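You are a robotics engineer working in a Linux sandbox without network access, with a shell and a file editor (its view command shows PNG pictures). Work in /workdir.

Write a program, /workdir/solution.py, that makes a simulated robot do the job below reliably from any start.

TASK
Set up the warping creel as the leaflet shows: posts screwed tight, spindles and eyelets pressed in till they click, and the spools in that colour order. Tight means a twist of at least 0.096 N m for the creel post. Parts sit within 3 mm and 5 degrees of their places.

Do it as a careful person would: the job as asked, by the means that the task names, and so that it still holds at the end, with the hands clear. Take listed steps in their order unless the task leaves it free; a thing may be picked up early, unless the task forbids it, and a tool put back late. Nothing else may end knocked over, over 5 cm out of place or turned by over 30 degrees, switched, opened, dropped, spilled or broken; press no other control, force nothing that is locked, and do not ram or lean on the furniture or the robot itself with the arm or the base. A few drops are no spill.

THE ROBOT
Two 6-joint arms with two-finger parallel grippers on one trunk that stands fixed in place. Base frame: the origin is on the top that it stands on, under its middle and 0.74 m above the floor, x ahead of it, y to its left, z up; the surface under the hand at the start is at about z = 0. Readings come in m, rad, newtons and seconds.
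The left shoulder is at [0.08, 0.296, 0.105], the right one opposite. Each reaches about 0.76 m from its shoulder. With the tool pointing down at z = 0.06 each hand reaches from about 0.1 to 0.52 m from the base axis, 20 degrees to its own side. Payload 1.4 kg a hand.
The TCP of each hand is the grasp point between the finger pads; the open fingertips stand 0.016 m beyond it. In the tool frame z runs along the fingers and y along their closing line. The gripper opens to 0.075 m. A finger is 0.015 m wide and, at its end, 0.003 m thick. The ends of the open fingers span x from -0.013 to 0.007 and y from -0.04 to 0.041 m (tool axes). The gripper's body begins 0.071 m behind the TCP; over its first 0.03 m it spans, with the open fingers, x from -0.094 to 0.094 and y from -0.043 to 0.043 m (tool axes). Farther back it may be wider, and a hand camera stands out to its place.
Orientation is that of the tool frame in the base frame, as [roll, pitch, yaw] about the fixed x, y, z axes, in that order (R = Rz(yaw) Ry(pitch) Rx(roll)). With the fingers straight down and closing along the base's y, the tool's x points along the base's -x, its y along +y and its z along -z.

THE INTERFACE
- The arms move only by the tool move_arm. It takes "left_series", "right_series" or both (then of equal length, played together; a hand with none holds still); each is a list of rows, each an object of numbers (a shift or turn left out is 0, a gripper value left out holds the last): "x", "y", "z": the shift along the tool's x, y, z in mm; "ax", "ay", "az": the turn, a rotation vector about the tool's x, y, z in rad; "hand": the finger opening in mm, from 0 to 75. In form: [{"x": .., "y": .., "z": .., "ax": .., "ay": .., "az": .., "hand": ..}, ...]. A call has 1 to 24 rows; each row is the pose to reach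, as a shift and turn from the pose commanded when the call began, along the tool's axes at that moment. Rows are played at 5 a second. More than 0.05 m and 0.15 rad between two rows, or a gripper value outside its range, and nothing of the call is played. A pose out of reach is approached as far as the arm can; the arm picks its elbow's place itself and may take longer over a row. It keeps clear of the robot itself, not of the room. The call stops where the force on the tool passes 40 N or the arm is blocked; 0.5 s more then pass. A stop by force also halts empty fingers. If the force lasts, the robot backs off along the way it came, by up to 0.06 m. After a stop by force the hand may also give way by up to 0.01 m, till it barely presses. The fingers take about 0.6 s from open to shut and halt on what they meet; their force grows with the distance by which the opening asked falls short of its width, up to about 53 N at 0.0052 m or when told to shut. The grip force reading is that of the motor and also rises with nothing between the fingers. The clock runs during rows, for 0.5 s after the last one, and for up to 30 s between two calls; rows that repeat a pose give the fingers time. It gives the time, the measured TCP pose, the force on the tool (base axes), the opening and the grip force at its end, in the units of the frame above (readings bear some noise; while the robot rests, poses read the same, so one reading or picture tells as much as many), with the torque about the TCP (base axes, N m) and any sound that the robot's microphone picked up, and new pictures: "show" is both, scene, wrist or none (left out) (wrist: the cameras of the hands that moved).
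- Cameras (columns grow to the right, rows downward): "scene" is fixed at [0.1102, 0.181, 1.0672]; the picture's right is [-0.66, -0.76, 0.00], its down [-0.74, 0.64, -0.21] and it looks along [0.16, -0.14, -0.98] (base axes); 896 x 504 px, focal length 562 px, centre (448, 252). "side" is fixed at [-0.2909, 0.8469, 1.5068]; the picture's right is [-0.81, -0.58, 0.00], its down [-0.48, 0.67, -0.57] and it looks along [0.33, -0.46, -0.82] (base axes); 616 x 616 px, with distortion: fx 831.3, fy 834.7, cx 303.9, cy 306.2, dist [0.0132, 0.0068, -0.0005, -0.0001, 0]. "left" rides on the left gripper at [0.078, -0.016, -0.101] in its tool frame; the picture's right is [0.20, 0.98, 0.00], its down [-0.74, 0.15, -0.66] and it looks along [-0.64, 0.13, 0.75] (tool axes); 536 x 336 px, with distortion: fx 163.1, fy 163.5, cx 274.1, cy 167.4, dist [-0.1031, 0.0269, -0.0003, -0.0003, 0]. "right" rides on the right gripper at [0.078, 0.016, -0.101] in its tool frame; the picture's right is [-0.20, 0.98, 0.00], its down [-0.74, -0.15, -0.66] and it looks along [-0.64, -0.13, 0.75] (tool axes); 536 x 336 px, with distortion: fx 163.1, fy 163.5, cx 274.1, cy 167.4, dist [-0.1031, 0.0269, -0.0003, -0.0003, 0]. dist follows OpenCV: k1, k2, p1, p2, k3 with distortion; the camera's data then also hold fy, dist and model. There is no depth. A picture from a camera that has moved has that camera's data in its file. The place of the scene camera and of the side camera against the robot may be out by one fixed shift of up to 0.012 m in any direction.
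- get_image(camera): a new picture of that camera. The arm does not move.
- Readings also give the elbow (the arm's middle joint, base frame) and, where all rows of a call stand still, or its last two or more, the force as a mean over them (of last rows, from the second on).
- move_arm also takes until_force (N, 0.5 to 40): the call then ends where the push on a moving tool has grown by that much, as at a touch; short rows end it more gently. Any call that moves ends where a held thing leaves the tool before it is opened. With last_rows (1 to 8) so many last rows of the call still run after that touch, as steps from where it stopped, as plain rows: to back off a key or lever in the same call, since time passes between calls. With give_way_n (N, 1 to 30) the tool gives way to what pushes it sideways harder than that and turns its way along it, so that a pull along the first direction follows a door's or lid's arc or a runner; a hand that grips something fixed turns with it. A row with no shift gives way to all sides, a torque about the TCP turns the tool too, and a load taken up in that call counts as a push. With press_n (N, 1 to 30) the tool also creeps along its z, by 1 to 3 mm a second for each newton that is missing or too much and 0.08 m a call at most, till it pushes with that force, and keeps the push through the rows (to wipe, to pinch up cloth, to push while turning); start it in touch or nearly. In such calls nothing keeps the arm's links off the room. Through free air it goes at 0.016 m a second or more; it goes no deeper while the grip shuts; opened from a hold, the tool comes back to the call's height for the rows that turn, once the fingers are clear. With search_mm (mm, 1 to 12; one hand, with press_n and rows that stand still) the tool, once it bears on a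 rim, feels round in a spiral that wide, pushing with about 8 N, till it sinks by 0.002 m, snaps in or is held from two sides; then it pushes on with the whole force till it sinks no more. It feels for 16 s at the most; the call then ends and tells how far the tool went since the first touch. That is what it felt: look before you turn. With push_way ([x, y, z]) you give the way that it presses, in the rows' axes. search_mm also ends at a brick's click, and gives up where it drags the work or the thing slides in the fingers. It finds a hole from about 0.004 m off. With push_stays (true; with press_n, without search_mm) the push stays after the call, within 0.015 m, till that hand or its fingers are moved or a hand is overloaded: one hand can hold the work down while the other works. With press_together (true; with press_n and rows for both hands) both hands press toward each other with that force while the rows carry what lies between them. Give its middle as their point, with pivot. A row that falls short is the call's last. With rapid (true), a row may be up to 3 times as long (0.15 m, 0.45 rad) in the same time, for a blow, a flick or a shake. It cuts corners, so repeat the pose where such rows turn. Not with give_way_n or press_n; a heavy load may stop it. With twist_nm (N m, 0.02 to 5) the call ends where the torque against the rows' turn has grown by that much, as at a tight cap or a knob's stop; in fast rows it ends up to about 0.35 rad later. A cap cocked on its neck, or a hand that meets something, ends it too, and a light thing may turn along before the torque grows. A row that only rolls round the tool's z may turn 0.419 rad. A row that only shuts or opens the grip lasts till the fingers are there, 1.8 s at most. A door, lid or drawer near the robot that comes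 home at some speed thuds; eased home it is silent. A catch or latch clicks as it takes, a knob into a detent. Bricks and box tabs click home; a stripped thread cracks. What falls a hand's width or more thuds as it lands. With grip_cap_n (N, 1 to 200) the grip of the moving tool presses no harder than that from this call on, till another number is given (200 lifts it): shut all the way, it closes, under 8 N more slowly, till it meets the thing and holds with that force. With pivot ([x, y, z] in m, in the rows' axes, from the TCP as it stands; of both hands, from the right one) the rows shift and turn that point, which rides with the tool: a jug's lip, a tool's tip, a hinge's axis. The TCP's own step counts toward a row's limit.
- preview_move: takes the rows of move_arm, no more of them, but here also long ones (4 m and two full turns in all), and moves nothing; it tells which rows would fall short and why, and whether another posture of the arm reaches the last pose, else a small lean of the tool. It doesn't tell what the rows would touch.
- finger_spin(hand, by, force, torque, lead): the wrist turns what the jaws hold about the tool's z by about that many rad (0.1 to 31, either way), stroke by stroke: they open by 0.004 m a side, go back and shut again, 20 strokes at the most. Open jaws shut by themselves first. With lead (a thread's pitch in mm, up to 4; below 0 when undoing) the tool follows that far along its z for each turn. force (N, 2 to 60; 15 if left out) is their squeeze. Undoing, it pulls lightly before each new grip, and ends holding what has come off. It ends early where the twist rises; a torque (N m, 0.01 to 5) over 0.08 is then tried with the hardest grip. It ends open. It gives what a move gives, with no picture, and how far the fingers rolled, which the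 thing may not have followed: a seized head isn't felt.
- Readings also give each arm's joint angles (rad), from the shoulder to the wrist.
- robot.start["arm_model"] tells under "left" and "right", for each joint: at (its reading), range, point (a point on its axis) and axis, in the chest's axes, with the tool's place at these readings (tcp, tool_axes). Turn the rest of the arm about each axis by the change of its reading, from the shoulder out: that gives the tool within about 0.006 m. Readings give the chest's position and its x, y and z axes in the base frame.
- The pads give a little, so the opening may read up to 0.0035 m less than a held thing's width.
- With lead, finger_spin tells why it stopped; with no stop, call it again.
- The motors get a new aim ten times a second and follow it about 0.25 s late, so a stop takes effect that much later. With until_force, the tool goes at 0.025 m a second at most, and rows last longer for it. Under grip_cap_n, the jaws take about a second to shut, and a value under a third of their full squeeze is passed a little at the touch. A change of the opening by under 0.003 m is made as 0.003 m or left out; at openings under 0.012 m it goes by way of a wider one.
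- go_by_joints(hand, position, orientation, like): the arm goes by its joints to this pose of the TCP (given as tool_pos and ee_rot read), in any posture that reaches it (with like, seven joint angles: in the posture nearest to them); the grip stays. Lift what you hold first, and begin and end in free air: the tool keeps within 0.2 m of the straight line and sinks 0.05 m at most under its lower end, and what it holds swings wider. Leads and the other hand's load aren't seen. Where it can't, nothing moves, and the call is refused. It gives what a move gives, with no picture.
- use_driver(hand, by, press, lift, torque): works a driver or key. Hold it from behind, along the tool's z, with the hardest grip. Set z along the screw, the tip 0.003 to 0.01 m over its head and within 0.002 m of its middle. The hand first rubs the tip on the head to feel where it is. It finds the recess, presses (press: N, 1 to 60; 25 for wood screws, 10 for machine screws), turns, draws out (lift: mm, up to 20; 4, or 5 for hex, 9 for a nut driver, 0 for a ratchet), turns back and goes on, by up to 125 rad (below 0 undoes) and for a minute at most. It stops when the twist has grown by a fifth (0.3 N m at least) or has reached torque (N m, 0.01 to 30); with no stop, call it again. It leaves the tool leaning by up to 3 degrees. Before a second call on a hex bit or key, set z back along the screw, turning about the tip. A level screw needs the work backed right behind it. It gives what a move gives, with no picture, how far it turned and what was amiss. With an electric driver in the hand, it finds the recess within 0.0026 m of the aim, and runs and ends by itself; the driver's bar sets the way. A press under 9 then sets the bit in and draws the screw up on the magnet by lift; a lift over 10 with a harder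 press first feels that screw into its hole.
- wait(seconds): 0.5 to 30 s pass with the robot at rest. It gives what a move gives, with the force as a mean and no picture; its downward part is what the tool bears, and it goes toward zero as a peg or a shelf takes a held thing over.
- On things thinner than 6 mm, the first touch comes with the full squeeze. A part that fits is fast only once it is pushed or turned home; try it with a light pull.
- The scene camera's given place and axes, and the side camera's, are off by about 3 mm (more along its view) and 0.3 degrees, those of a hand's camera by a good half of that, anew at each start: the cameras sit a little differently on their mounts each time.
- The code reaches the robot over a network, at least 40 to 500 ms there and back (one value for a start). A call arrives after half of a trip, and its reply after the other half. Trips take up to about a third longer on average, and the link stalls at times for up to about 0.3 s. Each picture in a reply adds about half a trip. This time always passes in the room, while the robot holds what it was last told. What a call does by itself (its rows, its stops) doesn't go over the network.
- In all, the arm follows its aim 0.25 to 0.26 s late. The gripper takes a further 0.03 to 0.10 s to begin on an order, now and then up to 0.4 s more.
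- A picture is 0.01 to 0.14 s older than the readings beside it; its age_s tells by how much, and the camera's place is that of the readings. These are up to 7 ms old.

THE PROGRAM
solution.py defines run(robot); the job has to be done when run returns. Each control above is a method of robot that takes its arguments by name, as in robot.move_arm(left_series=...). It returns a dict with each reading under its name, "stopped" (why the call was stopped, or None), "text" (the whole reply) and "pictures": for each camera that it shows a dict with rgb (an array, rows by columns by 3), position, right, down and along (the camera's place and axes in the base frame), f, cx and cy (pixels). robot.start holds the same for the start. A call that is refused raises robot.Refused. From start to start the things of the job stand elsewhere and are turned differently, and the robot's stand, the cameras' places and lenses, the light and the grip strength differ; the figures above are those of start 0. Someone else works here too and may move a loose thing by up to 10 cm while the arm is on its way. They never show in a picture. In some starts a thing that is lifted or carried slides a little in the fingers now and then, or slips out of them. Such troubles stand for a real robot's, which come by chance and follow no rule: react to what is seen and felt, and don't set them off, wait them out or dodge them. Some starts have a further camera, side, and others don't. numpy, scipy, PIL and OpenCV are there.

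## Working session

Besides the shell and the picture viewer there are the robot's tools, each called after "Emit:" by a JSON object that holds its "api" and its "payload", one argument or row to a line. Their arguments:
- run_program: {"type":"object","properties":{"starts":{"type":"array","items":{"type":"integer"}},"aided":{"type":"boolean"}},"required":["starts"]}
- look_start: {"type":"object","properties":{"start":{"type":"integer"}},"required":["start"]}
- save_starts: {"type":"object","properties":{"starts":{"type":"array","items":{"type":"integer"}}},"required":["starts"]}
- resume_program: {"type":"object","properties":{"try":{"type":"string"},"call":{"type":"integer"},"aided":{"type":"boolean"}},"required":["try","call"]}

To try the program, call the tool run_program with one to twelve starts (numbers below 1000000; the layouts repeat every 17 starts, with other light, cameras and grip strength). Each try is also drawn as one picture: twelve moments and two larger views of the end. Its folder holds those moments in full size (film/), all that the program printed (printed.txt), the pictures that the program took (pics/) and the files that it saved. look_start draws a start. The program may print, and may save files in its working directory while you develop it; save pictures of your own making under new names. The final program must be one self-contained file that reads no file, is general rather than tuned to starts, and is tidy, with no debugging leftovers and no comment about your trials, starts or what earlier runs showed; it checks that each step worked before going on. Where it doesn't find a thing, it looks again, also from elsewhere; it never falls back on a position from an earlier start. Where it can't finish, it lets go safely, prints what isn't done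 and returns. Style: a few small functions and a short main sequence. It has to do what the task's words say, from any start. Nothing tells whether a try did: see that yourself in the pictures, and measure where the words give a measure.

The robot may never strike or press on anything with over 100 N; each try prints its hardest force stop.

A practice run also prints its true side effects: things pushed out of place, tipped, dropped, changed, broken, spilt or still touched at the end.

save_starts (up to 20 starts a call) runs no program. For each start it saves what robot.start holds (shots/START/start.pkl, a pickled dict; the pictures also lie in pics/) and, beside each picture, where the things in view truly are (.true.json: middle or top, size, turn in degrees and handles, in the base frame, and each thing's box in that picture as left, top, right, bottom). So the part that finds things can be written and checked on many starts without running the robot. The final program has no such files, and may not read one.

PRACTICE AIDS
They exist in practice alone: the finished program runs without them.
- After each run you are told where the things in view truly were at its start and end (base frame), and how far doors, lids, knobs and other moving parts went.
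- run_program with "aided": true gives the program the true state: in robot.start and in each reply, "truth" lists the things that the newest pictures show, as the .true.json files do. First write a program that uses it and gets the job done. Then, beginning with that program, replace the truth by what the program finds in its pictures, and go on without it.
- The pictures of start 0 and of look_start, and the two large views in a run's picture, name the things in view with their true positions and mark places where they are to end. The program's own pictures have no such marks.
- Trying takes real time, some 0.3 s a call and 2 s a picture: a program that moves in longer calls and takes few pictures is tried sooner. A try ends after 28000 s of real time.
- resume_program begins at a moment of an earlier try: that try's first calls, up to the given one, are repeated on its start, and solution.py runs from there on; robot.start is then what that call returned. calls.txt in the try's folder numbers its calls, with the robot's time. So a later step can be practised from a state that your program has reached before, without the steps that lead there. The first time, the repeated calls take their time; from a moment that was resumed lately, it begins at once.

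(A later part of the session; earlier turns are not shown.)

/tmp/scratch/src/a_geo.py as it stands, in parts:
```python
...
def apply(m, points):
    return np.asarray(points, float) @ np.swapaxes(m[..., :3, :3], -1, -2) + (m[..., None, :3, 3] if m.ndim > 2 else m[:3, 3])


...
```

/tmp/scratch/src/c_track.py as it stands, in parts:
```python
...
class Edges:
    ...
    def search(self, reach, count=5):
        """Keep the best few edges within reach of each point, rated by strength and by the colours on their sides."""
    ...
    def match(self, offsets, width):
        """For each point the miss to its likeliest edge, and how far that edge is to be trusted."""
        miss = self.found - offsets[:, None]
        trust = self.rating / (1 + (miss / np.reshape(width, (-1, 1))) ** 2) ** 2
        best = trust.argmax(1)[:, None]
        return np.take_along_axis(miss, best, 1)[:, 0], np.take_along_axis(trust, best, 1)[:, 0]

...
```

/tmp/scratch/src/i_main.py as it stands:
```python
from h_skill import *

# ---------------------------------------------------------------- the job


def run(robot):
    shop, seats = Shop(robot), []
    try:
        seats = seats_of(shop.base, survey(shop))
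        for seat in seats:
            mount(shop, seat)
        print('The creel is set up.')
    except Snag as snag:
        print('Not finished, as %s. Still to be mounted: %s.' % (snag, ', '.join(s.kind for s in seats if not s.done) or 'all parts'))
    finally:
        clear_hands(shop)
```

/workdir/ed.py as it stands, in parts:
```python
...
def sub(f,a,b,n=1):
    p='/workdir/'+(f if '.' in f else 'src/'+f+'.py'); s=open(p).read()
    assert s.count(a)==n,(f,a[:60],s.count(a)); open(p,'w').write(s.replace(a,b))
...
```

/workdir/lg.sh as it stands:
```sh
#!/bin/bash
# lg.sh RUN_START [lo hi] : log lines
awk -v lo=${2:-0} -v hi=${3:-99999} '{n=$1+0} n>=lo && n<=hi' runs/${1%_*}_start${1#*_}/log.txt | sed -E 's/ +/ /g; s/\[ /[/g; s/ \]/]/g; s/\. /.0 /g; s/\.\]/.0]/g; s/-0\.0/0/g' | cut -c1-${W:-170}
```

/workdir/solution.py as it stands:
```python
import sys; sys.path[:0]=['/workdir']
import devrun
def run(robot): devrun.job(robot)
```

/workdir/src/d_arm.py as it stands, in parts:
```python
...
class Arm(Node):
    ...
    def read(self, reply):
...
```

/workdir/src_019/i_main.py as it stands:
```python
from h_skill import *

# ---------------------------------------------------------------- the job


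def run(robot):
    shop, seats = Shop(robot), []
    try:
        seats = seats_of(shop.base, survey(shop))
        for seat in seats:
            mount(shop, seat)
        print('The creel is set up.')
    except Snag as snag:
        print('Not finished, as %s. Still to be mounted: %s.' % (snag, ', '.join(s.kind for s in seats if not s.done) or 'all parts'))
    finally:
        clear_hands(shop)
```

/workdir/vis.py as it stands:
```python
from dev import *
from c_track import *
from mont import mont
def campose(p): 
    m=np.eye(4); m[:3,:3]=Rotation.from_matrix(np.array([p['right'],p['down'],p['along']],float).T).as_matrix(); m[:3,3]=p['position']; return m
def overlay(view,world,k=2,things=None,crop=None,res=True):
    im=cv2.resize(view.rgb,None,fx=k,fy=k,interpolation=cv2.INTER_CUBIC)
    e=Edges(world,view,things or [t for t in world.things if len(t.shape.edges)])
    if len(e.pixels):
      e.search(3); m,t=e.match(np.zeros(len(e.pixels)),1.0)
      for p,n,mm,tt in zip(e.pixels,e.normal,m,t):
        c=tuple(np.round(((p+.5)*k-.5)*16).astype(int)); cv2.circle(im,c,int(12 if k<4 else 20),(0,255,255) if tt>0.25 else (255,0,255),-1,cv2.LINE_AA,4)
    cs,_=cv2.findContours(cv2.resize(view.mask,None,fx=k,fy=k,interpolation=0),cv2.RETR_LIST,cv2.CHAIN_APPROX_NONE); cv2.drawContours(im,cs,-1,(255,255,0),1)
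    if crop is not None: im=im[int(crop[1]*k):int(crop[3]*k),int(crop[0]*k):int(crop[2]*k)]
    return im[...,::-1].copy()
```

```bash
cd /workdir; cat src/h_skill.py
```

```text
from g_look import *

# ---------------------------------------------------------------- handling the parts

NEAR, HOOK_TILT = 5 * MM, 14 * DEG
TURNING_GRIP, TIGHT, THREAD_TURNS, PUSHES = 28, 0.11, 4.4, (8, 14, 19, 24, 28, 32, 35)


class Seat:
    """The place of a part on the part in another seat."""

    def __init__(self, kind, on, place, turn=0.0, part=None):
        self.kind, self.on, self.local, self.part, self.done = kind, on, pose(place, Z * turn), part, False

    def at(self, height=0.0):
        return self.on.part.pose @ self.local @ pose(Z * height)


def has_hold(arm, grip):
    """Whether the fingers stand as far apart as they do with this grip."""
    return abs(arm.opening - grip.width + 1.3 * MM) < 2.7 * MM


def loosen(arm, share=1.0):
    """Allow that the held thing may have slid between the pads."""
    arm.world.doubt(arm.held, share * SLIDE, arm.hand.pose)


def jog(fixture, size):
    """Allow that a fixture may have been pushed by about size mm."""
    fixture.world.forget(fixture, 1, size * spread(1, 1, 0, 0, 0, 0.3))


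def reach_for(shop, thing, grasp):
    """Put the open fingers round a thing, drawing back for another try if they come to rest beside the mark."""
    arm, drift = turn_of(grasp.arm), np.zeros(3)
    start = stand_off(arm, thing.pose @ grasp.turn @ grasp.hold, grasp.opening)
    need(set_opening(arm, grasp.opening) and travel(arm, arm.posture(start)), 'there is no way to the ' + thing.kind)
    for attempt in range(3):
        shop.look(arm)
        need(min(other.trust for other in shop.loose()) > LOST, 'things have moved')
        mark = thing.pose @ grasp.turn @ grasp.hold
        need(arm.move(pose(-drift) @ mark, 7 * MM), 'the hand stopped short of the ' + thing.kind)
        miss = (arm.hand.pose - mark)[:3, 3]
        log('   reached', miss / MM, arm.force)
        if norm(miss) < (3.5 + attempt) * MM and miss[2] < 3.5 * MM:
            return
        drift = np.clip(drift + 0.6 * miss, -4 * MM, 4 * MM)
        arm.move(start)
    raise Snag('the fingers do not get round the ' + thing.kind)


def take(shop, thing, grasp):
    """Pick a thing up and lift it clear."""
    arm, thing.grip = grasp.arm, grasp.grip
    reach_for(shop, thing, grasp)
    arm.grip(0, grasp.grip.force)
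    hand = arm.hand.pose
    miss = twist(inv(hand) @ thing.pose @ grasp.turn @ grasp.hold)
    log('   gripped %.1f' % (arm.opening / MM), miss / spread(*[1] * 6))
    for kind in FIXTURES[1:]:
        jog(shop[kind], 0.3)
    if arm.opening < 7 * MM:
        shop.phantoms.append((thing.shape, middle(thing)))
    need(has_hold(arm, thing.grip), 'the fingers missed the ' + thing.kind)
    thing.place(hand @ pose(miss[:3] * (X + Z), miss[3:] * Y) @ inv(grasp.hold), spread(1.2, 0.4, 1.2, 0.5, 3, 0.5), arm.hand, hand)
    arm.held = thing
    need(arm.move(pose(Z * LIFT) @ hand, 5 * MM) and has_hold(arm, thing.grip), 'the %s did not come up' % thing.kind)
    shop.look(arm)


def let_go(arm, where, sigma, parent=None):
    """Open the fingers, with the thing coming to rest at a pose, and draw the hand back."""
    thing = arm.held
    arm.grip(thing.grip.width + 0.7 * thing.grip.spare)
    arm.held = None
    thing.place(where, sigma, parent)
    arm.world.look(arm)
    arm.move(stand_off(arm, arm.hand.pose, arm.opening), 7 * MM)


def put_down(shop, arm, places):
    """Put the held thing down at the easiest of these resting places, from just above it if the fingers need the room."""
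    thing = arm.held
    for drop in (0, 5 * MM, 12 * MM):
        merit, turns = rate_at_rest(arm, thing, thing.grip, pose(drop * Z) @ places, inv(thing.local)[None], least=-2 * MM)
        order = np.argsort(5 * norm(places[:, :3, 3] - thing.pose[:3, 3], axis=1) - merit[:, 0])[:min(np.isfinite(merit).sum(), 5)]
        for place in places[order] @ turns[order, 0]:
            if travel(arm, arm.posture(pose(Z * (drop + 0.02)) @ place @ inv(thing.local))):
                shop.look(arm)
                need(arm.move(pose(drop * Z) @ place @ inv(thing.local), 5 * MM), 'the %s was not put down' % thing.kind)
                return let_go(arm, pose((thing.pose - place)[:3, 3] * [1, 1, 0]) @ place, spread(2, 2, 2, 2, 2, 2))
    raise Snag('there is no way to put the %s down' % thing.kind)


class Fitting:
    """Guides the part in an arm's fingers into its seat, while the other hand's camera watches from the side."""

    def __init__(self, arm, seat):
        self.arm, self.seat, self.part, self.grip, self.shop = arm, seat, arm.held, arm.held.grip, arm.world
        merit, turns = rate_at_seat(arm, self.part, seat, inv(self.part.local)[None], least=-2 * MM)
        need(np.isfinite(merit[0]), 'the %s is held awry' % seat.kind)
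        self.turn, tips = turns[0], np.outer(POST_ROW, X) if seat.kind == 'rail' else [Z * self.part.shape.bounds[0, 2]]
        self.tips = np.array(sorted(tips, key=lambda tip: norm(apply(self.part.local, tip))))
        self.aims = np.tile(Z * (self.grip.entry + HOVER), (len(tips), 1))
        self.misses, self.lean = [[] for _ in tips], np.zeros(3)

    def homes(self):
        return apply(self.seat.at() @ self.turn, self.tips)

    def offsets(self):
        """Where each tip of the part is against its home."""
        return apply(self.part.pose, self.tips) - self.homes()

    def drifts(self):
        """How far each tip is wont to end beside its aim."""
        return np.array([sum(misses, np.zeros(3)) / (len(misses) + 0.5) for misses in self.misses])

    def tool(self):
        """The tool pose that puts the tips at their aims."""
        centre, aims = self.homes().mean(0), self.aims - self.drifts()
        levers = self.homes() - centre
        turn = self.lean + np.cross(levers, aims).sum(0) / (np.square(levers).sum() + 1e-9)
        return pose(centre + aims.mean(0), turn) @ pose(-centre) @ self.seat.at() @ self.turn @ inv(self.part.local)

    def check(self, moved):
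        need(moved and has_hold(self.arm, self.grip), 'the %s met something' % self.seat.kind)

    def go(self, k, height, step):
        self.aims[k, 2] = height
        self.check(self.arm.move(self.tool(), step))

    def watch(self, k):
        """Bring the other hand's camera to where it sees a tip well, from another side than before."""
        other, ring = self.arm.other, 7 * MM * heading(np.arange(4) * np.pi / 2)
        points = apply(self.part.pose, self.tips[k]) + np.vstack([0 * Z, ring, ring + 8 * MM * Z, 0.03 * Z, 0.06 * Z])
        eyes = [arm.camera.pose[:3, 3] for arm in (self.arm, other)][:1 + bool(self.misses[k])]
        any(travel(other, q) for q in viewpoints(other, points, (0.16, 0.38), eyes, sideways=True)[:6])

    def look(self, share):
        loosen(self.arm, share)
        views = [self.shop.look(arm) for arm in self.shop.arms]
        if share == 1 and self.seat.kind in ('post', 'spindle'):
            slide_into_place(self.part, views)
        need(self.part.trust > LOST, 'the %s is not to be seen in the hand' % self.seat.kind)

    def approach(self, k, aside):
        """Bring a tip to a point just over its hole."""
        self.aims[k] = Z * (self.grip.entry + NEAR) + aside
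        for _ in range(4):
            if norm((self.offsets() - self.aims)[k] * [1, 1, 0.3]) < 1.2 * MM:
                return
            self.check(self.arm.move(self.tool(), 3 * MM) if k else self.arm.creep(self.tool()))
            log('     near', self.offsets()[k] / MM)
            self.misses[k].append((self.offsets() - self.aims + self.drifts())[k].clip(-5 * MM, 5 * MM))

    def sinks(self, k):
        """Lower a tip into its hole; tells whether it went along, by the arm's readings and then by the pictures."""
        for depth in (5 * MM, min(self.grip.entry - self.grip.release + MM, 11 * MM)):
            self.go(k, self.grip.entry - depth, 3 * MM)
            log('     sink %.0f' % (depth / MM), self.offsets()[k] / MM, self.arm.force)
            if self.offsets()[k, 2] > self.grip.entry - 1.2 * MM - 0.3 * depth:
                return False
        self.look(0.3)
        log('     seen', self.offsets()[k] / MM)
        return self.offsets()[k, 2] < self.grip.entry - 4 * MM and norm(self.offsets()[k, :2]) < 4 * MM

    def enter(self, k):
        """Get one tip into its hole, trying again a little aside while it lands on the rim."""
        entry = self.grip.entry
        for attempt in range(13):
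            if attempt % 6 == 0:
                self.watch(k)
            self.look(0.3 if attempt % 3 else 1)
            log('   hover', k, attempt, self.offsets()[k] / MM, 'in hand', twist(self.part.local) / spread(*[1] * 6))
            self.approach(k, heading(2.4 * attempt) * np.clip(0.35 * (attempt - 3), 0, 2.5) * MM)
            if attempt:
                if self.sinks(k):
                    return
                self.go(k, entry + HOVER, 6 * MM)
                jog(self.shop.base, 0.2)
        raise Snag('the %s does not go in' % self.seat.kind)

    def run(self):
        need(any(travel(self.arm, self.arm.posture(pose(Z * more) @ self.tool())) for more in (0.01, 0)),
             'there is no way to the seat of the ' + self.seat.kind)
        for k in range(len(self.tips)):
            self.enter(k)
        if self.offsets()[:, 2].max() > self.grip.release + 0.02:
            park(self.arm.other)
        self.go(slice(None), self.grip.release - MM, 5 * MM)
        log('   down', self.offsets().ravel() / MM, self.arm.force)
        need((self.offsets()[:, 2] < self.grip.entry - 2.5 * MM).all(), 'the %s sticks' % self.seat.kind)
        self.seat.part = self.part
        jog(self.shop.base, 0.3)
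        let_go(self.arm, self.seat.at(self.grip.release - MM), spread(0.3, 0.3, 2, 0.5, 0.5, 0), self.seat.on.part)
        self.shop.look(self.arm.other)
        log('   seated', twist(inv(self.seat.at()) @ self.part.pose) / spread(*[1] * 6), self.part.trust)
        need(self.part.trust > LOST, 'the %s did not stay in its seat' % self.seat.kind)


class Hooking(Fitting):
    """Fits a stubby peg whose place in the fingers is vague: it is drawn tilted over its hole till its low edge catches."""

    def aim(self, way, along, aside, height):
        """Aim at the pose in which the peg leans toward a level way; the rest is in mm from the hole's mouth."""
        self.lean = HOOK_TILT * np.cross(Z, way)
        self.aims[0] = (along * way + aside * np.cross(Z, way) + height * Z) * MM + self.grip.entry * Z
        return self.tool()

    def ways(self):
        """Level ways toward which the arm has room to tilt the peg, the best first."""
        closing = self.arm.hand.pose[:3, 1]
        ways = heading(np.arctan2(closing[1], closing[0]) + np.arange(8) * np.pi / 4)
        q = self.arm.posture(np.array([[self.aim(way, along, 0, height) for along, height in ((0, -6), (-4, 6), (5, 0))] for way in ways]))
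        gaps = clearance(self.arm, np.nan_to_num(q[:, 0]), alone=True)
        merit = 20 * np.minimum(room(q).min(1), 0.12) + np.minimum(gaps / MM, 2) - np.abs(ways @ closing)
        return ways[np.argsort(-merit)[:np.sum((room(q).min(1) > 0.02) & (gaps > -2 * MM))]]

    def depth(self):
        return self.grip.entry - self.offsets()[0, 2]

    def catches(self, way, aside):
        """Draw the peg along a line over the hole; tells whether it dropped."""
        across, depths = np.cross(Z, way), []
        for along, height in ((-4, 5), (-4, -8), (0, -8), (2.5, -8), (5, -8)):
            if not self.arm.move(self.aim(way, along, aside, height), 3 * MM):
                return False
            depths.append(self.depth())
            log('     hook', self.offsets()[0] @ np.c_[way, across] / MM, '%.1f' % (depths[-1] / MM))
            if height < 0 and depths[-1] > min(depths[1] + 2.5 * MM, 3 * MM):
                return True
            if along in (-4, 2.5):
                self.misses[0].append(across * np.clip((self.offsets() - self.aims + self.drifts())[0] @ across, -4 * MM, 4 * MM))
        return False

    def rights(self):
        """Set the caught peg upright where it is and lower it; tells whether it went deep."""
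        self.lean, self.misses, self.aims = np.zeros(3), [[]], self.offsets()
        self.go(0, self.grip.release - 2 * MM, 2 * MM)
        log('     sink', self.offsets()[0] / MM, self.arm.force)
        felt = self.depth()
        self.look(0.3)
        log('     seen', self.offsets()[0] / MM)
        return felt + self.depth() > 10 * MM and self.depth() > 3.5 * MM and norm(self.offsets()[0, :2]) < 7 * MM

    def enter(self, k):
        for turn in range(2):
            self.watch(k)
            self.look(1)
            log('   hover', k, turn, self.offsets()[k] / MM, 'in hand', twist(self.part.local) / spread(*[1] * 6))
            for way in self.ways()[:turn + 1][-1:]:
                for aside in (0, 2.3, -2.3, 4.5, -4.5):
                    if self.catches(way, aside) and self.rights():
                        return
                    self.aims = self.offsets()
                    self.go(k, self.grip.entry + 8 * MM, 5 * MM)
                    jog(self.shop.base, 0.2)
        raise Snag('the %s does not go in' % self.seat.kind)


def drag(arm, q):
    """Play a stroke; gives the mean torque that the wrist bore in it."""
    torques = []
    for part in np.array_split(q[1:], 2):
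        need(arm.play(part, rest=0) or 'left the tool' in arm.reply['text'], 'the post could not be turned')
        torques += [STIFFNESS[5] * arm.strain[5], arm.reply[arm.side + '_wrist_torque'][2]]
    return np.mean(torques)


def screw(shop, seat):
    """Turn a post stroke by stroke till the fingers, with a squeeze that twists well enough, twice slip on it."""
    post = seat.part
    arm, hold = turning_hold(post)
    q = stroke(turn_of(arm), post, hold)
    need(len(q) > 6 and set_opening(arm, 0.04) and travel(arm, arm.posture(stand_off(arm, arm.tool(q[0]), 0.04))),
         'there is no way to turn the post')
    shop.look(arm)
    need(post.trust > LOST and arm.move(arm.tool(stroke(arm, post, hold)[0]), 7 * MM), 'the post is not within reach')
    turned, slips = 0, 0
    while (slips < 2 or turned < THREAD_TURNS) and turned < 2 * THREAD_TURNS:
        q = stroke(arm, post, hold)
        need(arm.play(q[:1]) and arm.grip(0, TURNING_GRIP) and has_hold(arm, post.grip), 'the fingers missed the post')
        torque = drag(arm, q)
        arm.grip(0.036)
        torque += drag(arm, q[::-1])
        turned, slips = turned + (len(q) - 1) * 6.5 / 360, (slips + 1) * (torque > TIGHT)
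        jog(shop.base, 2.5 if slips else 0.5)
        shop.forget(post, 1, spread(0, 0, 0.6, 0, 0, 0))
        shop.look(arm)
        log('   stroke %.2f torque %.2f' % (turned, torque), twist(inv(seat.at()) @ post.pose) / spread(*[1] * 6))
    arm.move(stand_off(arm, arm.hand.pose, arm.opening), 7 * MM)
    need(slips >= 2, 'the post does not tighten')


def press(shop, seat):
    """Bear down on a part with the shut fingertips, ever harder, till it clicks."""
    part = seat.part
    top = Z * part.shape.bounds[1, 2]
    options = sorted((option for arm in shop.arms for option in push_poses(arm, apply(part.pose, top))), key=lambda o: o[0])
    for _, arm, tool in options[:5]:
        if set_opening(turn_of(arm), 0) and travel(arm, arm.posture(pose(apply(part.pose, top) + 0.014 * Z) @ tool)):
            break
    else:
        raise Snag('there is no way to press the ' + seat.kind)
    for height in (5 * MM, -2 * MM):
        shop.look(arm)
        need(part.trust > LOST and arm.move(pose(apply(part.pose, top) + height * Z) @ tool, 3 * MM), 'the %s is not within reach' % seat.kind)
    q, clicks = arm.q, arm.clicks
    give = yielding(arm, q, apply(part.pose, top))
    log('   press', arm.side, 'lean %.0f' % (np.arccos(-tool[2, 2]) / DEG), give * 30 / DEG)
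    for force in PUSHES:
        if not arm.steer([forward(np.clip(q + force * give, LOW + 0.003, HIGH - 0.003), arm.side)] * 2) or arm.clicks > clicks:
            break
        log('    push', force, arm.force, (arm.q - q) / DEG)
    arm.steer([forward(q + share * force * give, arm.side) for share in (0.6, 0.3, 0, 0)])
    arm.move(pose(apply(part.pose, top) + 0.014 * Z) @ tool, 5 * MM)
    jog(shop.base, 1)
    shop.look(arm)
    need(arm.clicks > clicks, 'the %s did not click' % seat.kind)


def bring(shop, seat):
    """Fetch a part and set it into its seat; if no one grasp will do for that, put it down in between."""
    for _ in range(4):
        thing = fetch(shop, seat.kind)
        grasp, rest = plan(thing, seat)
        need(grasp, 'the %s cannot be grasped' % seat.kind)
        log(' ', seat.kind, middle(thing) / MM, grasp.arm.side, 'merit %.1f' % grasp.merit, twist(grasp.hold) / spread(*[1] * 6), 'rest' if rest is not None else '')
        take(shop, thing, grasp)
        if rest is None:
            return (Hooking if seat.kind == 'eyelet' else Fitting)(grasp.arm, seat).run()
        put_down(shop, grasp.arm, rest[None])
        thing.tries = -1
    raise Snag('the %s cannot be brought to its seat' % seat.kind)


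def lift_out(arm):
    """Raise the held thing straight up till it is clear of everything, or as far as the arm can."""
    tools = pose(Z * np.arange(0.02, 0.125, 0.01)[:, None]) @ arm.hand.pose
    tools = tools[np.cumprod(joint_room(arm.posture(tools)) > 0.01) > 0]
    if len(tools):
        arm.move(tools[np.minimum(clearance(arm, arm.posture(tools), load=load_of(arm), alone=True), 0.02).argmax()], 5 * MM)


def free_hands(shop):
    """Get both hands empty and clear of things."""
    for arm in shop.arms:
        thing = arm.held
        if thing and has_hold(arm, thing.grip):
            lift_out(turn_of(arm))
            put_down(shop, arm, resting_places(thing))
        elif thing:
            thing.place(thing.pose, np.zeros(6))
            arm.held, thing.trust = None, 2 * LOST
        if clearance(arm, arm.q[None]) < 0.01:
            arm.grip(min(arm.opening + 0.008, 0.075))
            arm.move(stand_off(arm, arm.hand.pose, arm.opening), 7 * MM)


def mount(shop, seat):
    """Fill a seat and make its part fast, with fresh tries after snags."""
    for attempt in range(12):
        try:
            if attempt:
                free_hands(shop)
                if seat.part and seat.part.trust < LOST:
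                    seat.part.place(seat.part.pose, np.zeros(6))
                    seat.part.trust, seat.part = 2 * LOST, None
                catch_up(shop, [])
            if seat.part is None:
                bring(shop, seat)
            if seat.kind in FASTENING:
                FASTENING[seat.kind](shop, seat)
            seat.part.place(seat.at(), spread(0.2, 0.2, 0.3, 0.15, 0.15, 0), seat.on.part)
            seat.done = True
            return
        except Snag as snag:
            log('SNAG', snag)
            complaint = snag
            for arm in shop.arms:
                arm.shunned.append(arm.q)
    raise complaint


FASTENING = {'post': screw, 'spindle': press, 'eyelet': press}


def seats_of(base, colours):
    """The seats of the creel, in the order of the leaflet."""
    base = Seat('base', None, (0, 0, 0), part=base)
    posts = [Seat('post', base, (0, y, BASE_TOP)) for y in POST_ROW]
    spindles = [Seat('spindle', base, (0, y, BASE_TOP)) for y in ROW]
    spools = [Seat(colour, spindle, (0, 0, 0.005)) for colour, spindle in zip(colours, spindles)]
    rail = Seat('rail', base, (0, 0, BASE_TOP + POST_HEIGHT), 90 * DEG)
    return [*posts, *spindles, *spools, rail, *(Seat('eyelet', rail, (x, 0, RAIL_HEIGHT)) for x in ROW)]


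def clear_hands(shop):
    """Put down what is still held and fold both arms away."""
    try:
        free_hands(shop)
    except Snag as snag:
        print('A hand is not free, as %s.' % snag)
    for arm in shop.arms * 2:
        park(arm)
```

```bash
cd /workdir; cat devrun.py; cat ed.py; cat lc.sh; cp solution.py stub.py; tail -30 runs/027_start67/log.txt | cut -c1-220
```

```text
"""dev only: runs the job with logging and checkpoints"""
import os; os.environ['OMP_NUM_THREADS']='1'; os.environ['OPENBLAS_NUM_THREADS']='1'
import sys,pickle,time,traceback,shutil
if not os.path.exists('src'): shutil.copytree('/workdir/src','src',ignore=shutil.ignore_patterns('__pycache__'))
sys.path[:0]=[os.path.abspath('src'),'/workdir']
from i_main import *
import g_look,h_skill
cv2.setNumThreads(1)
np.set_printoptions(precision=1,suppress=True,linewidth=170)
def extra(r): return [l[:160] for l in r['text'].split('\n') if l.strip() and not l.startswith(('t:','left_','right_','chest','left joints','right joints','stops so far'))]
class Rec:
    now=None
    def __init__(s,robot): s.real=robot; s.start=robot.start; s.n=0; s.t=0; s.last=None; Rec.now=s
    def __getstate__(s): return dict(n=s.n,t=s.t,start=None,last=None)
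    def __getattr__(s,k):
        if k.startswith('__') or k=='real': raise AttributeError(k)
        f=getattr(s.real,k)
        if k=='Refused': return f
        def g(**kw):
            s.n+=1; r=s.last=f(**kw); s.t=r.get('t',s.t); e=extra(r) if k!='get_image' else []
            if e: log('   !!',e)
            return r
        return g
def log(*w):
    with open('log.txt','a') as f: print('%4d %4.0f'%(Rec.now.n,Rec.now.t),*w,file=f)
_call=Arm.call
def call(arm,aims,opening=None,**o):
    q0=arm.q; ok=_call(arm,aims,opening,**o)
    with open('moves.pkl','ab') as f: pickle.dump(dict(n=Rec.now.n,side=arm.side,q0=q0,q=arm.q,aims=inverse(np.array(aims),arm.side),way=arm.way,ok=ok,held=arm.held and arm.held.kind,lag=arm.lag,force=arm.force,
       who=[f.name for f in traceback.extract_stack()[-7:-1]]),f)
    return ok
Arm.call=call
import a_geo; a_geo.log.out=log
import zlib,io
class Slim(pickle.Pickler):
    def persistent_id(s,o):
        if isinstance(o,Shape): return ('shape',[k for k,v in SHAPES.items() if v is o][0])
        if isinstance(o,Rec): return ('rec',)
        if isinstance(o,dict) and 'text' in o: return ('reply',o.get('text'))
        if isinstance(o,np.ndarray) and o.ndim==2 and o.shape[0]==o.shape[1]>100 and o.dtype==float: return ('cov',o.astype(np.float32))
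def snap(shop,n):
    os.makedirs('st',exist_ok=True); b=io.BytesIO(); Slim(b).dump(shop); open('st/%d.z'%n,'wb').write(zlib.compress(b.getvalue(),1))
_look=Shop.look
def look(shop,arm=None,picture=None):
    before=[(t.kind,t.pose) for t in shop.seen]; snap(shop,Rec.now.n+(picture is None))
    v=_look(shop,arm,picture); R=Rec.now
    rec=dict(n=R.n,name=arm.side if arm else 'scene',pose=v.pose,focal=v.focal,centre=v.centre,dist=v.dist,mask=np.packbits(v.mask>0),size=v.mask.shape,fitted=v.fitted,
      things=[(t.kind,t.pose,t.trust,v.tally.get(t),t.parent.__class__.__name__ if t.parent is None else (t.parent.kind or 'hand')) for t in shop.seen],before=before,
      hands=[(a.hand.pose,a.opening,a.q) for a in shop.arms],truth=(R.last or {}).get('truth'))
    with open('looks.pkl','ab') as f: pickle.dump(rec,f)
    if not v.fitted and v.tally: log('   unfitted look',rec['name'])
    return v
Shop.look=look
def save(name,shop,seats):
    pickle.dump((shop,seats),open('ck%s.pkl'%name,'wb')); log('CHECKPOINT',name,'cpu %.0f'%time.process_time())
def load(path):
    shop,seats=pickle.load(open(path,'rb'))
    for t in shop.nodes:
        if t.kind: t.shape=SHAPES[t.kind]
    return shop,seats
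def job(robot,resume=None,upto=99,skip=()):
    seats=[]
    if resume:
        shop,seats=load('/workdir/runs/'+resume); shop.robot.real=robot; Rec.now=shop.robot
    else: shop=Shop(Rec(robot))
    try:
        if not resume: seats=seats_of(shop.base,survey(shop)); save('s',shop,seats)
        for i,seat in enumerate(seats[:upto]):
            if not seat.done and i not in skip: mount(shop,seat); save(i,shop,seats)
        log('ALL DONE')
    except Exception:
        log(traceback.format_exc()); print('FAILED',sys.exc_info()[1]); save('x',shop,seats)
    clear_hands(shop); log('end cpu %.0f'%time.process_time())
import re
def sub(f,a,b,n=1):
    p='/workdir/'+(f if '.' in f else 'src/'+f+'.py'); s=open(p).read()
    assert s.count(a)==n,(f,a[:60],s.count(a)); open(p,'w').write(s.replace(a,b))
def func(f,name,new):
    """replace a def (top level or method) by new text"""
    p='/workdir/'+(f if '.' in f else 'src/'+f+'.py'); s=open(p).read()
    m=list(re.finditer(r'^( *)(def|class) %s\b.*\n(?:\1 .*\n|\n+(?=\1 ))*'%re.escape(name),s,re.M)); assert len(m)==1,(f,name,len(m))
    open(p,'w').write(s[:m[0].start()]+new.lstrip('\n')+s[m[0].end():])
#!/bin/bash
# compact log
W=${W:-120} ./lg.sh "$@" | grep -v -E "${X:-locate|push}" | sed -E 's/^ ?[0-9]+ [0-9]+ (near|sink|push)/\1/; s/^ ?([0-9]+) [0-9]+ unfitted look (.).*/U\1\2/; s/^ ?([0-9]+) [0-9]+ /\1 /' | awk '{ if ($1=="near"||$1=="sink"||$1=="push"||$1 ~ /^U[0-9]/) printf " | %s", $0; else printf "\n%s", $0}' | cut -c1-${C:-330}; echo
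  File "/workdir/devrun.py", line 69, in job
    if not seat.done and i not in skip: mount(shop,seat); save(i,shop,seats)
                                        ~~~~~^^^^^^^^^^^
  File "/workdir/runs/027_start67/src/h_skill.py", line 372, in mount
    bring(shop, seat)
    ~~~~~^^^^^^^^^^^^
  File "/workdir/runs/027_start67/src/h_skill.py", line 326, in bring
    thing = fetch(shop, seat.kind)
  File "/workdir/runs/027_start67/src/g_look.py", line 285, in fetch
    locate(shop, kind, views)
    ~~~~~~^^^^^^^^^^^^^^^^^^^
  File "/workdir/runs/027_start67/src/g_look.py", line 151, in locate
    search = views and shop.missing(kind) and Search(shop, [view.follow() for view in views], kind)
                                              ~~~~~~^^^^^^^^^^^^^^^^^^^^^^^^^^^^^^^^^^^^^^^^^^^^^^^
  File "/workdir/runs/027_start67/src/c2_find.py", line 180, in __init__
    seeds.append(self.choose(places, keep, 1.5, [clue]))
                 ~~~~~~~~~~~^^^^^^^^^^^^^^^^^^^^^^^^^^^
  File "/workdir/runs/027_start67/src/c2_find.py", line 203, in choose
    for i in np.argsort(-self.merit(places, *arguments))[:12 * n]:
                         ~~~~~~~~~~^^^^^^^^^^^^^^^^^^^^
  File "/workdir/runs/027_start67/src/c2_find.py", line 198, in merit
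    return np.where(in_field(places), [-0.25, 1] @ self.support(places, *arguments), -np.inf)
                                                   ~~~~~~~~~~~~^^^^^^^^^^^^^^^^^^^^
  File "/workdir/runs/027_start67/src/c2_find.py", line 194, in support
    support[1, norm(apply(poses, self.ends.mean(0)) - spot, axis=1) < 0.2 * self.size] *= 0.7 if shape is self.shape else 1
    ~~~~~~~^^^^^^^^^^^^^^^^^^^^^^^^^^^^^^^^^^^^^^^^^^^^^^^^^^^^^^^^^^^^^^^^^^^^^^^^^^^
IndexError: too many indices for array: array is 2-dimensional, but 3 were indexed

 838 1820 CHECKPOINT x cpu 200
 839 1826 end cpu 201
```

```bash
cd /workdir; export OMP_NUM_THREADS=1
cat > build.py <<'EOF'
"""dev: concatenates src into the final program"""
import re,ast,sys
ORDER='a_geo b_shape c_track c2_find d_arm e_plan f_grasp g_look h_skill i_main'.split()
out=[]
for name in ORDER:
    lines=[l for l in open('/workdir/src/%s.py'%name).read().split('\n') if not re.match(r'from [a-i]2?_\w+ import \*',l) and not l.endswith('# dev') and not re.match(r'\s*log\(',l)]
    out.append('\n'.join(lines).strip('\n'))
text='\n\n\n'.join(out)+'\n'
text=re.sub(r'\n{4,}','\n\n\n',text)
ast.parse(text); assert not re.search(r'(?<![\w.])log\(',text)
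open(sys.argv[1] if len(sys.argv)>1 else '/workdir/solution.py','w').write(text); print(len(text.split('\n')),'lines',len(text),'bytes')
EOF
python - <<'EOF'
from ed import *
sub('c2_find',"norm(apply(poses, self.ends.mean(0)) - spot, axis=1)","norm(apply(poses, self.ends).mean(1) - spot, axis=1)")
EOF
python build.py /tmp/built.py; python -m pyflakes /tmp/built.py 2>&1 | head; X='push|near|sink|seen|slide|hover|hook' C=200 ./lc.sh 027_67 700 840 | tail -40
```

```text
2166 lines 110751 bytes
python3.13: No module named pyflakes
710 reached [1.2 0.7 0.2] [-0.9 0.8 2.3]
711 gripped 17.7 [0.5 -0.6 -0.9 0.2 0.1 -0.1] | U725l
727 down [1.6 -1.1 6.0] [-0.7 -5.3 0.5]
731 seated [0.0 0.0 4.2 0 0.0 0.0] 2
740 press left lean 23 [0.0 6.0 6.3 9.7 2.3 -0.4]
743 !! ['heard: snap']
746 CHECKPOINT 12 cpu 170
751 locate eyelet [333.3 -197.1 17.7] [0.9 0.3 0.3] 21 0.45
751 eyelet [332.0 -196.8 17.0] right merit 14.2 [-7.6 0.0 9.4 0.0 120.0 0.0] 
756 reached [1.4 1.3 0.8] [0.6 -0.8 2.7]
757 gripped 17.5 [1.3 -0.7 -1.0 0.1 0 0.2]
771 down [1.3 0.5 5.7] [-1.2 -0.6 -0.7]
775 seated [0.1 0.0 4.8 0.0 0 0] 2
782 press left lean 21 [0.0 6.6 6.1 9.1 -0.9 0.4]
785 !! ['heard: snap']
788 CHECKPOINT 13 cpu 177
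793 locate eyelet [271.8 -152.0 17.6] [-0.9 0.3 0.3] 18 0.45
793 eyelet [272.5 -152.1 17.0] right merit 8.5 [9.0 0.0 -5.0 0 -90.0 0] rest
796 reached [0.8 1.7 1.0] [-1.0 -1.5 3.3]
797 gripped 17.5 [0.3 -1.3 0.1 0.2 0.1 0.1]
797 SNAG the fingers missed the eyelet
803 locate eyelet [272.5 -150.6 17.5] [-0.9 0.3 0.0] 24 0.50
803 eyelet [272.8 -151.0 17.2] right merit 8.4 [11.4 0.0 -7.9 0.0 -75.0 0.0] rest
806 reached [-1.3 -0.3 -1.7] [1.3 -0.3 0.5]
807 gripped 17.5 [-0.8 0.8 -2.0 -0.2 -0.3 0.2]
807 SNAG the fingers missed the eyelet
813 locate eyelet [272.4 -150.1 17.6] [-0.9 0.4 0] 20 0.53
813 eyelet [273.1 -150.9 16.9] right merit 8.4 [9.8 0.0 -2.3 0 -105.0 0] rest
816 reached [0.2 -0.4 0.5] [1.1 -1.4 1.0]
817 gripped 17.5 [0.8 0 0.2 0.1 0 -0.2]
817 SNAG the fingers missed the eyelet
823 locate eyelet [269.3 -148.8 8.0] [0.0 0.0 1.0] 14 0.46
823 eyelet [273.5 -150.9 17.4] left merit 8.2 [9.8 0.0 -2.3 0 -105.0 0] rest
829 reached [-1.7 0.1 -1.5] [0.3 -0.9 0.0]
830 gripped 0.0 [-1.2 0.5 -1.0 0.1 0.0 0.2]
830 SNAG the fingers missed the eyelet
838 Traceback (most recent call last):
838 CHECKPOINT x cpu 200
839 end cpu 201
```

```bash
cd /workdir; cat st.py | head -60; cat show.py | head -50; ls runs/027_start61 | head -40
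```

```text
"""load the state before look n of a run, with its picture"""
import sys,pickle,zlib,io; sys.path[:0]=['/workdir','/workdir/src']
from show import *
from h_skill import *
np.set_printoptions(precision=1,suppress=True,linewidth=170)
class U(pickle.Unpickler):
    def persistent_load(s,p): return SHAPES[p[1]] if p[0]=='shape' else p[1].astype(float) if p[0]=='cov' else dict(text=p[1]) if p[0]=='reply' else None
def state(d,n): return U(io.BytesIO(zlib.decompress(open('%s/st/%d.z'%(d,n),'rb').read()))).load()
def picture(rec): return dict(rgb=cv2.imread(rec['file'])[...,::-1].copy(),f=rec['focal'][0],fy=rec['focal'][1],cx=rec['centre'][0]+.5,cy=rec['centre'][1]+.5,dist=rec['dist'])
def relook(s,rec): return s.look(None if rec['name']=='scene' else s.arms[rec['name']=='right'],picture(rec))
"""show.py RUN call... [-z kind] : overlays of recorded looks"""
import sys,glob,pickle; sys.path[:0]=['/workdir','/workdir/src']
from c_track import *
from vis import overlay
from mont import mont
def looks(d):
    out=[]
    with open(d+'/looks.pkl','rb') as f:
        while True:
            try: out.append(pickle.load(f))
            except EOFError: break
    fs=sorted((f for f in glob.glob(d+'/pics/*.png') if not f.split('/')[-1].startswith('000')),key=lambda f:int(f.split('/')[-1].split('_')[0]))
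    real=[r for r in out if r['n']>0]
    for r,f in zip(real[::-1],fs[::-1]): r['file']=f
    for r in out: r.setdefault('file',d+'/pics/000_scene.png')
    return out
def rundir(r): return glob.glob('/workdir/runs/%s*'%r)[0] if '_' not in r else glob.glob('/workdir/runs/%s_start%s'%tuple(r.split('_')))[0]
def rebuild(d,rec):
    w=World(); f=rec['file']
    v=View(dict(rgb=cv2.imread(f)[...,::-1].copy(),f=rec['focal'][0],fy=rec['focal'][1],cx=rec['centre'][0]+.5,cy=rec['centre'][1]+.5,dist=rec['dist']),Node(w,rec['pose']),np.unpackbits(rec['mask'])[:np.prod(rec['size'])].reshape(rec['size']))
    for t in rec['things']: Node(w,t[1],kind=t[0])
    return w,v
if __name__=='__main__':
    a=sys.argv[1:]; opt={}
    for k in('-z','-k','-c','-r','-w'):
        if k in a: i=a.index(k); opt[k]=a[i+1]; del a[i:i+2]
    d=rundir(a[0]); L=looks(d); want=[]
    for x in a[1:]:
        lo,hi=(x.split('-')*2)[:2] if '-' in x else (x,x); want+=[r for r in L if int(lo)<=r['n']<=int(hi)]
    ims=[]
    for r in want:
        w,v=rebuild(d,r); k=float(opt.get('-k',1.5 if r['name']!='scene' else .9)); crop=None
        if '-z' in opt:
            z=opt['-z']
            if ',' in z: p=np.array(list(map(float,z.split(','))))/1000
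            else: p=[apply(t[1],Z*SHAPES[t[0]].bounds[0,2]) for t in r['things'] if t[4]=='hand'][0]
            c=v.project(p); h=int(opt.get('-w',45)); c=np.clip(c,h,np.array(r['size'][::-1])-h); crop=[*(c-h),*(c+h)]; k=float(opt.get('-k',4))
        ims.append(overlay(v,w,k,crop=crop))
        if '-r' in opt: im=cv2.resize(v.rgb,None,fx=k,fy=k,interpolation=cv2.INTER_CUBIC)[...,::-1]; ims[-1]=im if crop is None else im[int(crop[1]*k):int(crop[3]*k),int(crop[0]*k):int(crop[2]*k)]
        print(r['n'],r['name'],r['fitted'],' '.join('%s:%.0f/%.0f'%(t[0][:3],t[3][1],t[3][0]) for t in r['things'] if t[3] is not None and t[3][0]>3))
    mont(ims,int(opt.get('-c',4 if '-z' in opt else 2)),'/workdir/v/m.png',labels=['%d %s'%(r['n'],r['name']) for r in want])
calls.txt
ck0.pkl
ck1.pkl
ck10.pkl
ck11.pkl
ck12.pkl
ck13.pkl
ck14.pkl
ck2.pkl
ck3.pkl
ck4.pkl
ck5.pkl
ck6.pkl
ck7.pkl
ck8.pkl
ck9.pkl
cks.pkl
film
film.png
log.txt
looks.pkl
moves.pkl
pics
printed.txt
solution.py
src
st
```

```bash
cd /workdir; export OMP_NUM_THREADS=1; cat t7.py; python t7.py eyelet 027_67 2>&1 | tail -20; python show.py 027_67 791-796 802-806 -z 272,-151,17 -w 40 -k 4 -c 4
```

```text
"""each plan / snag with the nearest true part"""
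from show import *
import re
for run in sys.argv[2:]:
    d=rundir(run); L=looks(d); kind=sys.argv[1]; last=None
    for l in open(d+'/log.txt'):
        m=re.match(r' *(\d+) +\d+ +locate %s \[(.*?)\] \[(.*?)\] (.*)'%kind,l)
        if m: last=m
        if last and (re.search(r'SNAG.*(grasp|missed|round|made out)',l) and kind in l or re.search(r' %s \[.*merit'%kind,l)):
            n=int(last[1]); T=[r for r in L if r['n']<=n and r['truth']]; R=T[-1]
            B=[t for r in T for t in r['truth'] if t['name']=='creel base'][-1]; b=[t[1] for t in R['things'] if t[0]=='base'][0]
            off=(b[:3,3]-B['centre'])*[1,1,0]
            m2=re.search(r' %s \[(.*?)\] (.*?) \['%kind,l)
            ax=np.array(last[3].split(),float); p=np.array(last[2].split(),float)/1000+ax*SHAPES[kind].bounds.mean(0)[2]
            if m2: p=np.array(m2[1].split(),float)/1000
            U=[t for r in T[-6:][::-1] for t in r['truth'] if kind in t['name'] and 'board' not in t['name']]
            if not U: continue
            u=min(U,key=lambda u:round(norm(u['centre']+off-p),3))
            print(run,l[:4],(p*1000).round().astype(int),ax,last[4],'| err',((p-off-u['centre'])*1000).round().astype(int),'tilt',u['tilt'],'yaw',u['yaw'],'|',m2[2]+' rest'*('rest' in l) if m2 else l[10:].strip())
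027_67  641 [234  14  10] [0.4 0.9 0.3] 6 0.37 | err [-1  0 -1] tilt 90 yaw -3.0 | right merit 8.3 rest
027_67  664 [228 138  10] [0. 0. 1.] 6 0.39 | err [0 0 0] tilt 90 yaw -174.0 | left merit 13.9
027_67  706 [303 -88  17] [-0.9  0.4  0. ] 18 0.42 | err [-1 -1 -1] tilt 90 yaw 76.0 | right merit 13.7
027_67  751 [ 332 -197   17] [0.9 0.3 0.3] 21 0.45 | err [-1  0  0] tilt 74 yaw 99.0 | right merit 14.2
027_67  793 [ 272 -152   17] [-0.9  0.3  0.3] 18 0.45 | err [-2  0 -1] tilt 90 yaw 68.0 | right merit 8.5 rest
027_67  797 [ 273 -152   17] [-0.9  0.3  0.3] 18 0.45 | err [-1  0 -1] tilt 90 yaw 68.0 | SNAG the fingers missed the eyelet
027_67  803 [ 273 -151   17] [-0.9  0.3  0. ] 24 0.50 | err [-2  0  0] tilt 90 yaw 70.0 | right merit 8.4 rest
027_67  807 [ 273 -151   18] [-0.9  0.3  0. ] 24 0.50 | err [0 1 0] tilt 90 yaw 68.0 | SNAG the fingers missed the eyelet
027_67  813 [ 273 -151   17] [-0.9  0.4 -0. ] 20 0.53 | err [-2  0  0] tilt 90 yaw 70.0 | right merit 8.4 rest
027_67  817 [ 273 -150   18] [-0.9  0.4 -0. ] 20 0.53 | err [-1  0  1] tilt 90 yaw 70.0 | SNAG the fingers missed the eyelet
027_67  823 [ 274 -151   17] [0. 0. 1.] 14 0.46 | err [-1  0  0] tilt 90 yaw 70.0 | left merit 8.2 rest
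027_67  830 [ 269 -149    7] [0. 0. 1.] 14 0.46 | err [ -5   2 -10] tilt 90 yaw 70.0 | SNAG the fingers missed the eyelet
791 right True spo:109/139 eye:10/18
793 right True spo:110/151 eye:10/21
795 right True bas:11/40 spo:120/165 eye:6/16
803 right True spo:104/132 eye:10/22
805 right True bas:10/39 spo:134/175 eye:7/18
```

View /workdir/v/m.png

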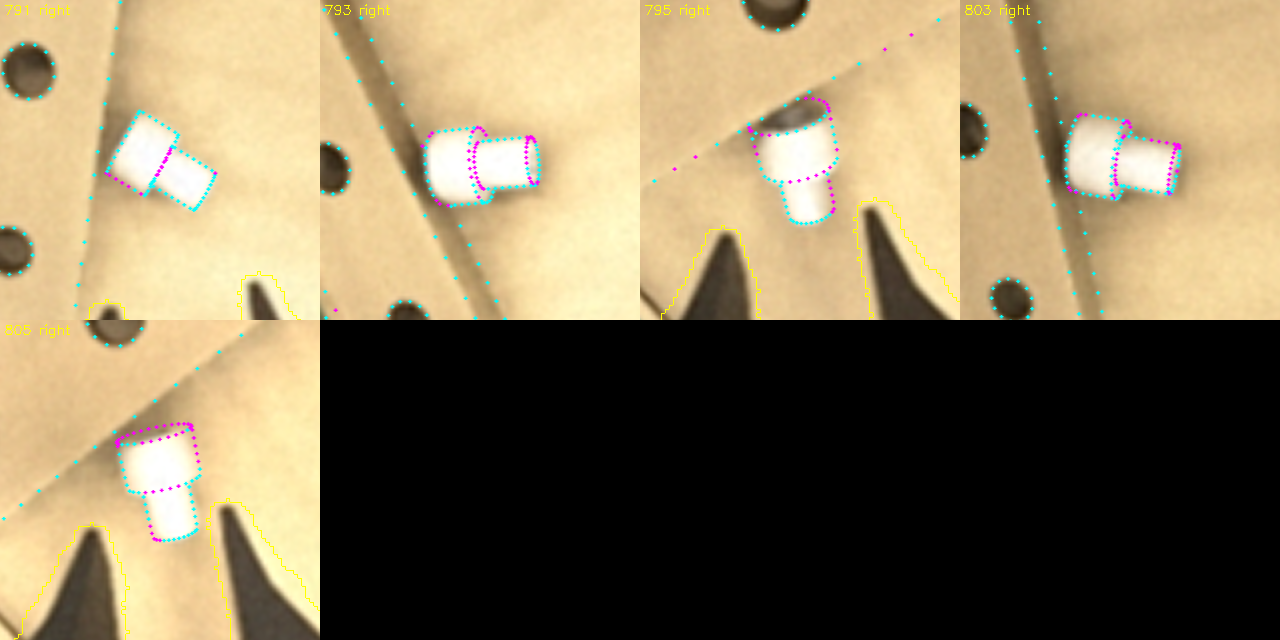

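```bash
cd /workdir; export OMP_NUM_THREADS=1; grep -n -E "CHECKPOINT|SNAG|lost" runs/027_start65/log.txt | tail -32 | cut -c1-150; python t7.py eyelet 027_65 2>&1 | tail -20
```

```text
18:  18   52 CHECKPOINT s cpu 43
47: 123  329 CHECKPOINT 0 cpu 57
74: 230  599 CHECKPOINT 1 cpu 74
85: 264  666 SNAG the fingers do not get round the spindle
112: 320  764 CHECKPOINT 2 cpu 93
130: 365  850 CHECKPOINT 3 cpu 103
150: 413  939 CHECKPOINT 4 cpu 112
169: 460 1038 CHECKPOINT 5 cpu 128
185: 496 1114 CHECKPOINT 6 cpu 132
198: 527 1180 CHECKPOINT 7 cpu 137
216: 562 1241 CHECKPOINT 8 cpu 141
230: 597 1310 CHECKPOINT 9 cpu 145
252: 642 1389 CHECKPOINT 10 cpu 153
282: 708 1530 CHECKPOINT 11 cpu 168
409:1207 2972 SNAG no eyelet is to be seen
455:1357 3375 CHECKPOINT 12 cpu 487
488:1492 3774 SNAG no eyelet is to be seen
529:1647 4227 SNAG no eyelet is to be seen
601:1910 4999 SNAG no eyelet is to be seen
661:2160 5759 SNAG no eyelet is to be seen
718:2400 6524 SNAG no eyelet is to be seen
750:2528 6928 SNAG no eyelet is to be seen
829:2823 7829 SNAG no eyelet is to be seen
923:3180 8944 SNAG no eyelet is to be seen
954:3308 9349 SNAG no eyelet is to be seen
1001:3473 9860 SNAG no eyelet is to be seen
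1032:3600 10248 SNAG no eyelet is to be seen
1088:3835 10998 SNAG no eyelet is to be seen
1101:    hunt(shop, kind, middle(lost) if lost.pose[:3, 3].any() else home(shop, kind), [])
1107:3835 10998 CHECKPOINT x cpu 2043
027_65  656 [216 145   9] [0.1 1.  0.3] 10 0.34 | err [ 0  0 -1] tilt 90 yaw -128.0 | right merit 12.3
027_65  944 [214   8  18] [-0.7  0.7  0.3] 5 0.30 | err [ 2 -1  0] tilt 90 yaw -179.0 | right merit -2.2 rest
027_65 1317 [255 -20  18] [1.  0.2 0. ] 10 0.44 | err [ 1 -1  0] tilt 90 yaw -34.0 | left merit 13.8
027_65 2887 [213 -81  18] [-0.9  0.3  0.3] 3 0.29 | err [ 3 -2  0] tilt 90 yaw 2.0 | right merit 1.5 rest
```

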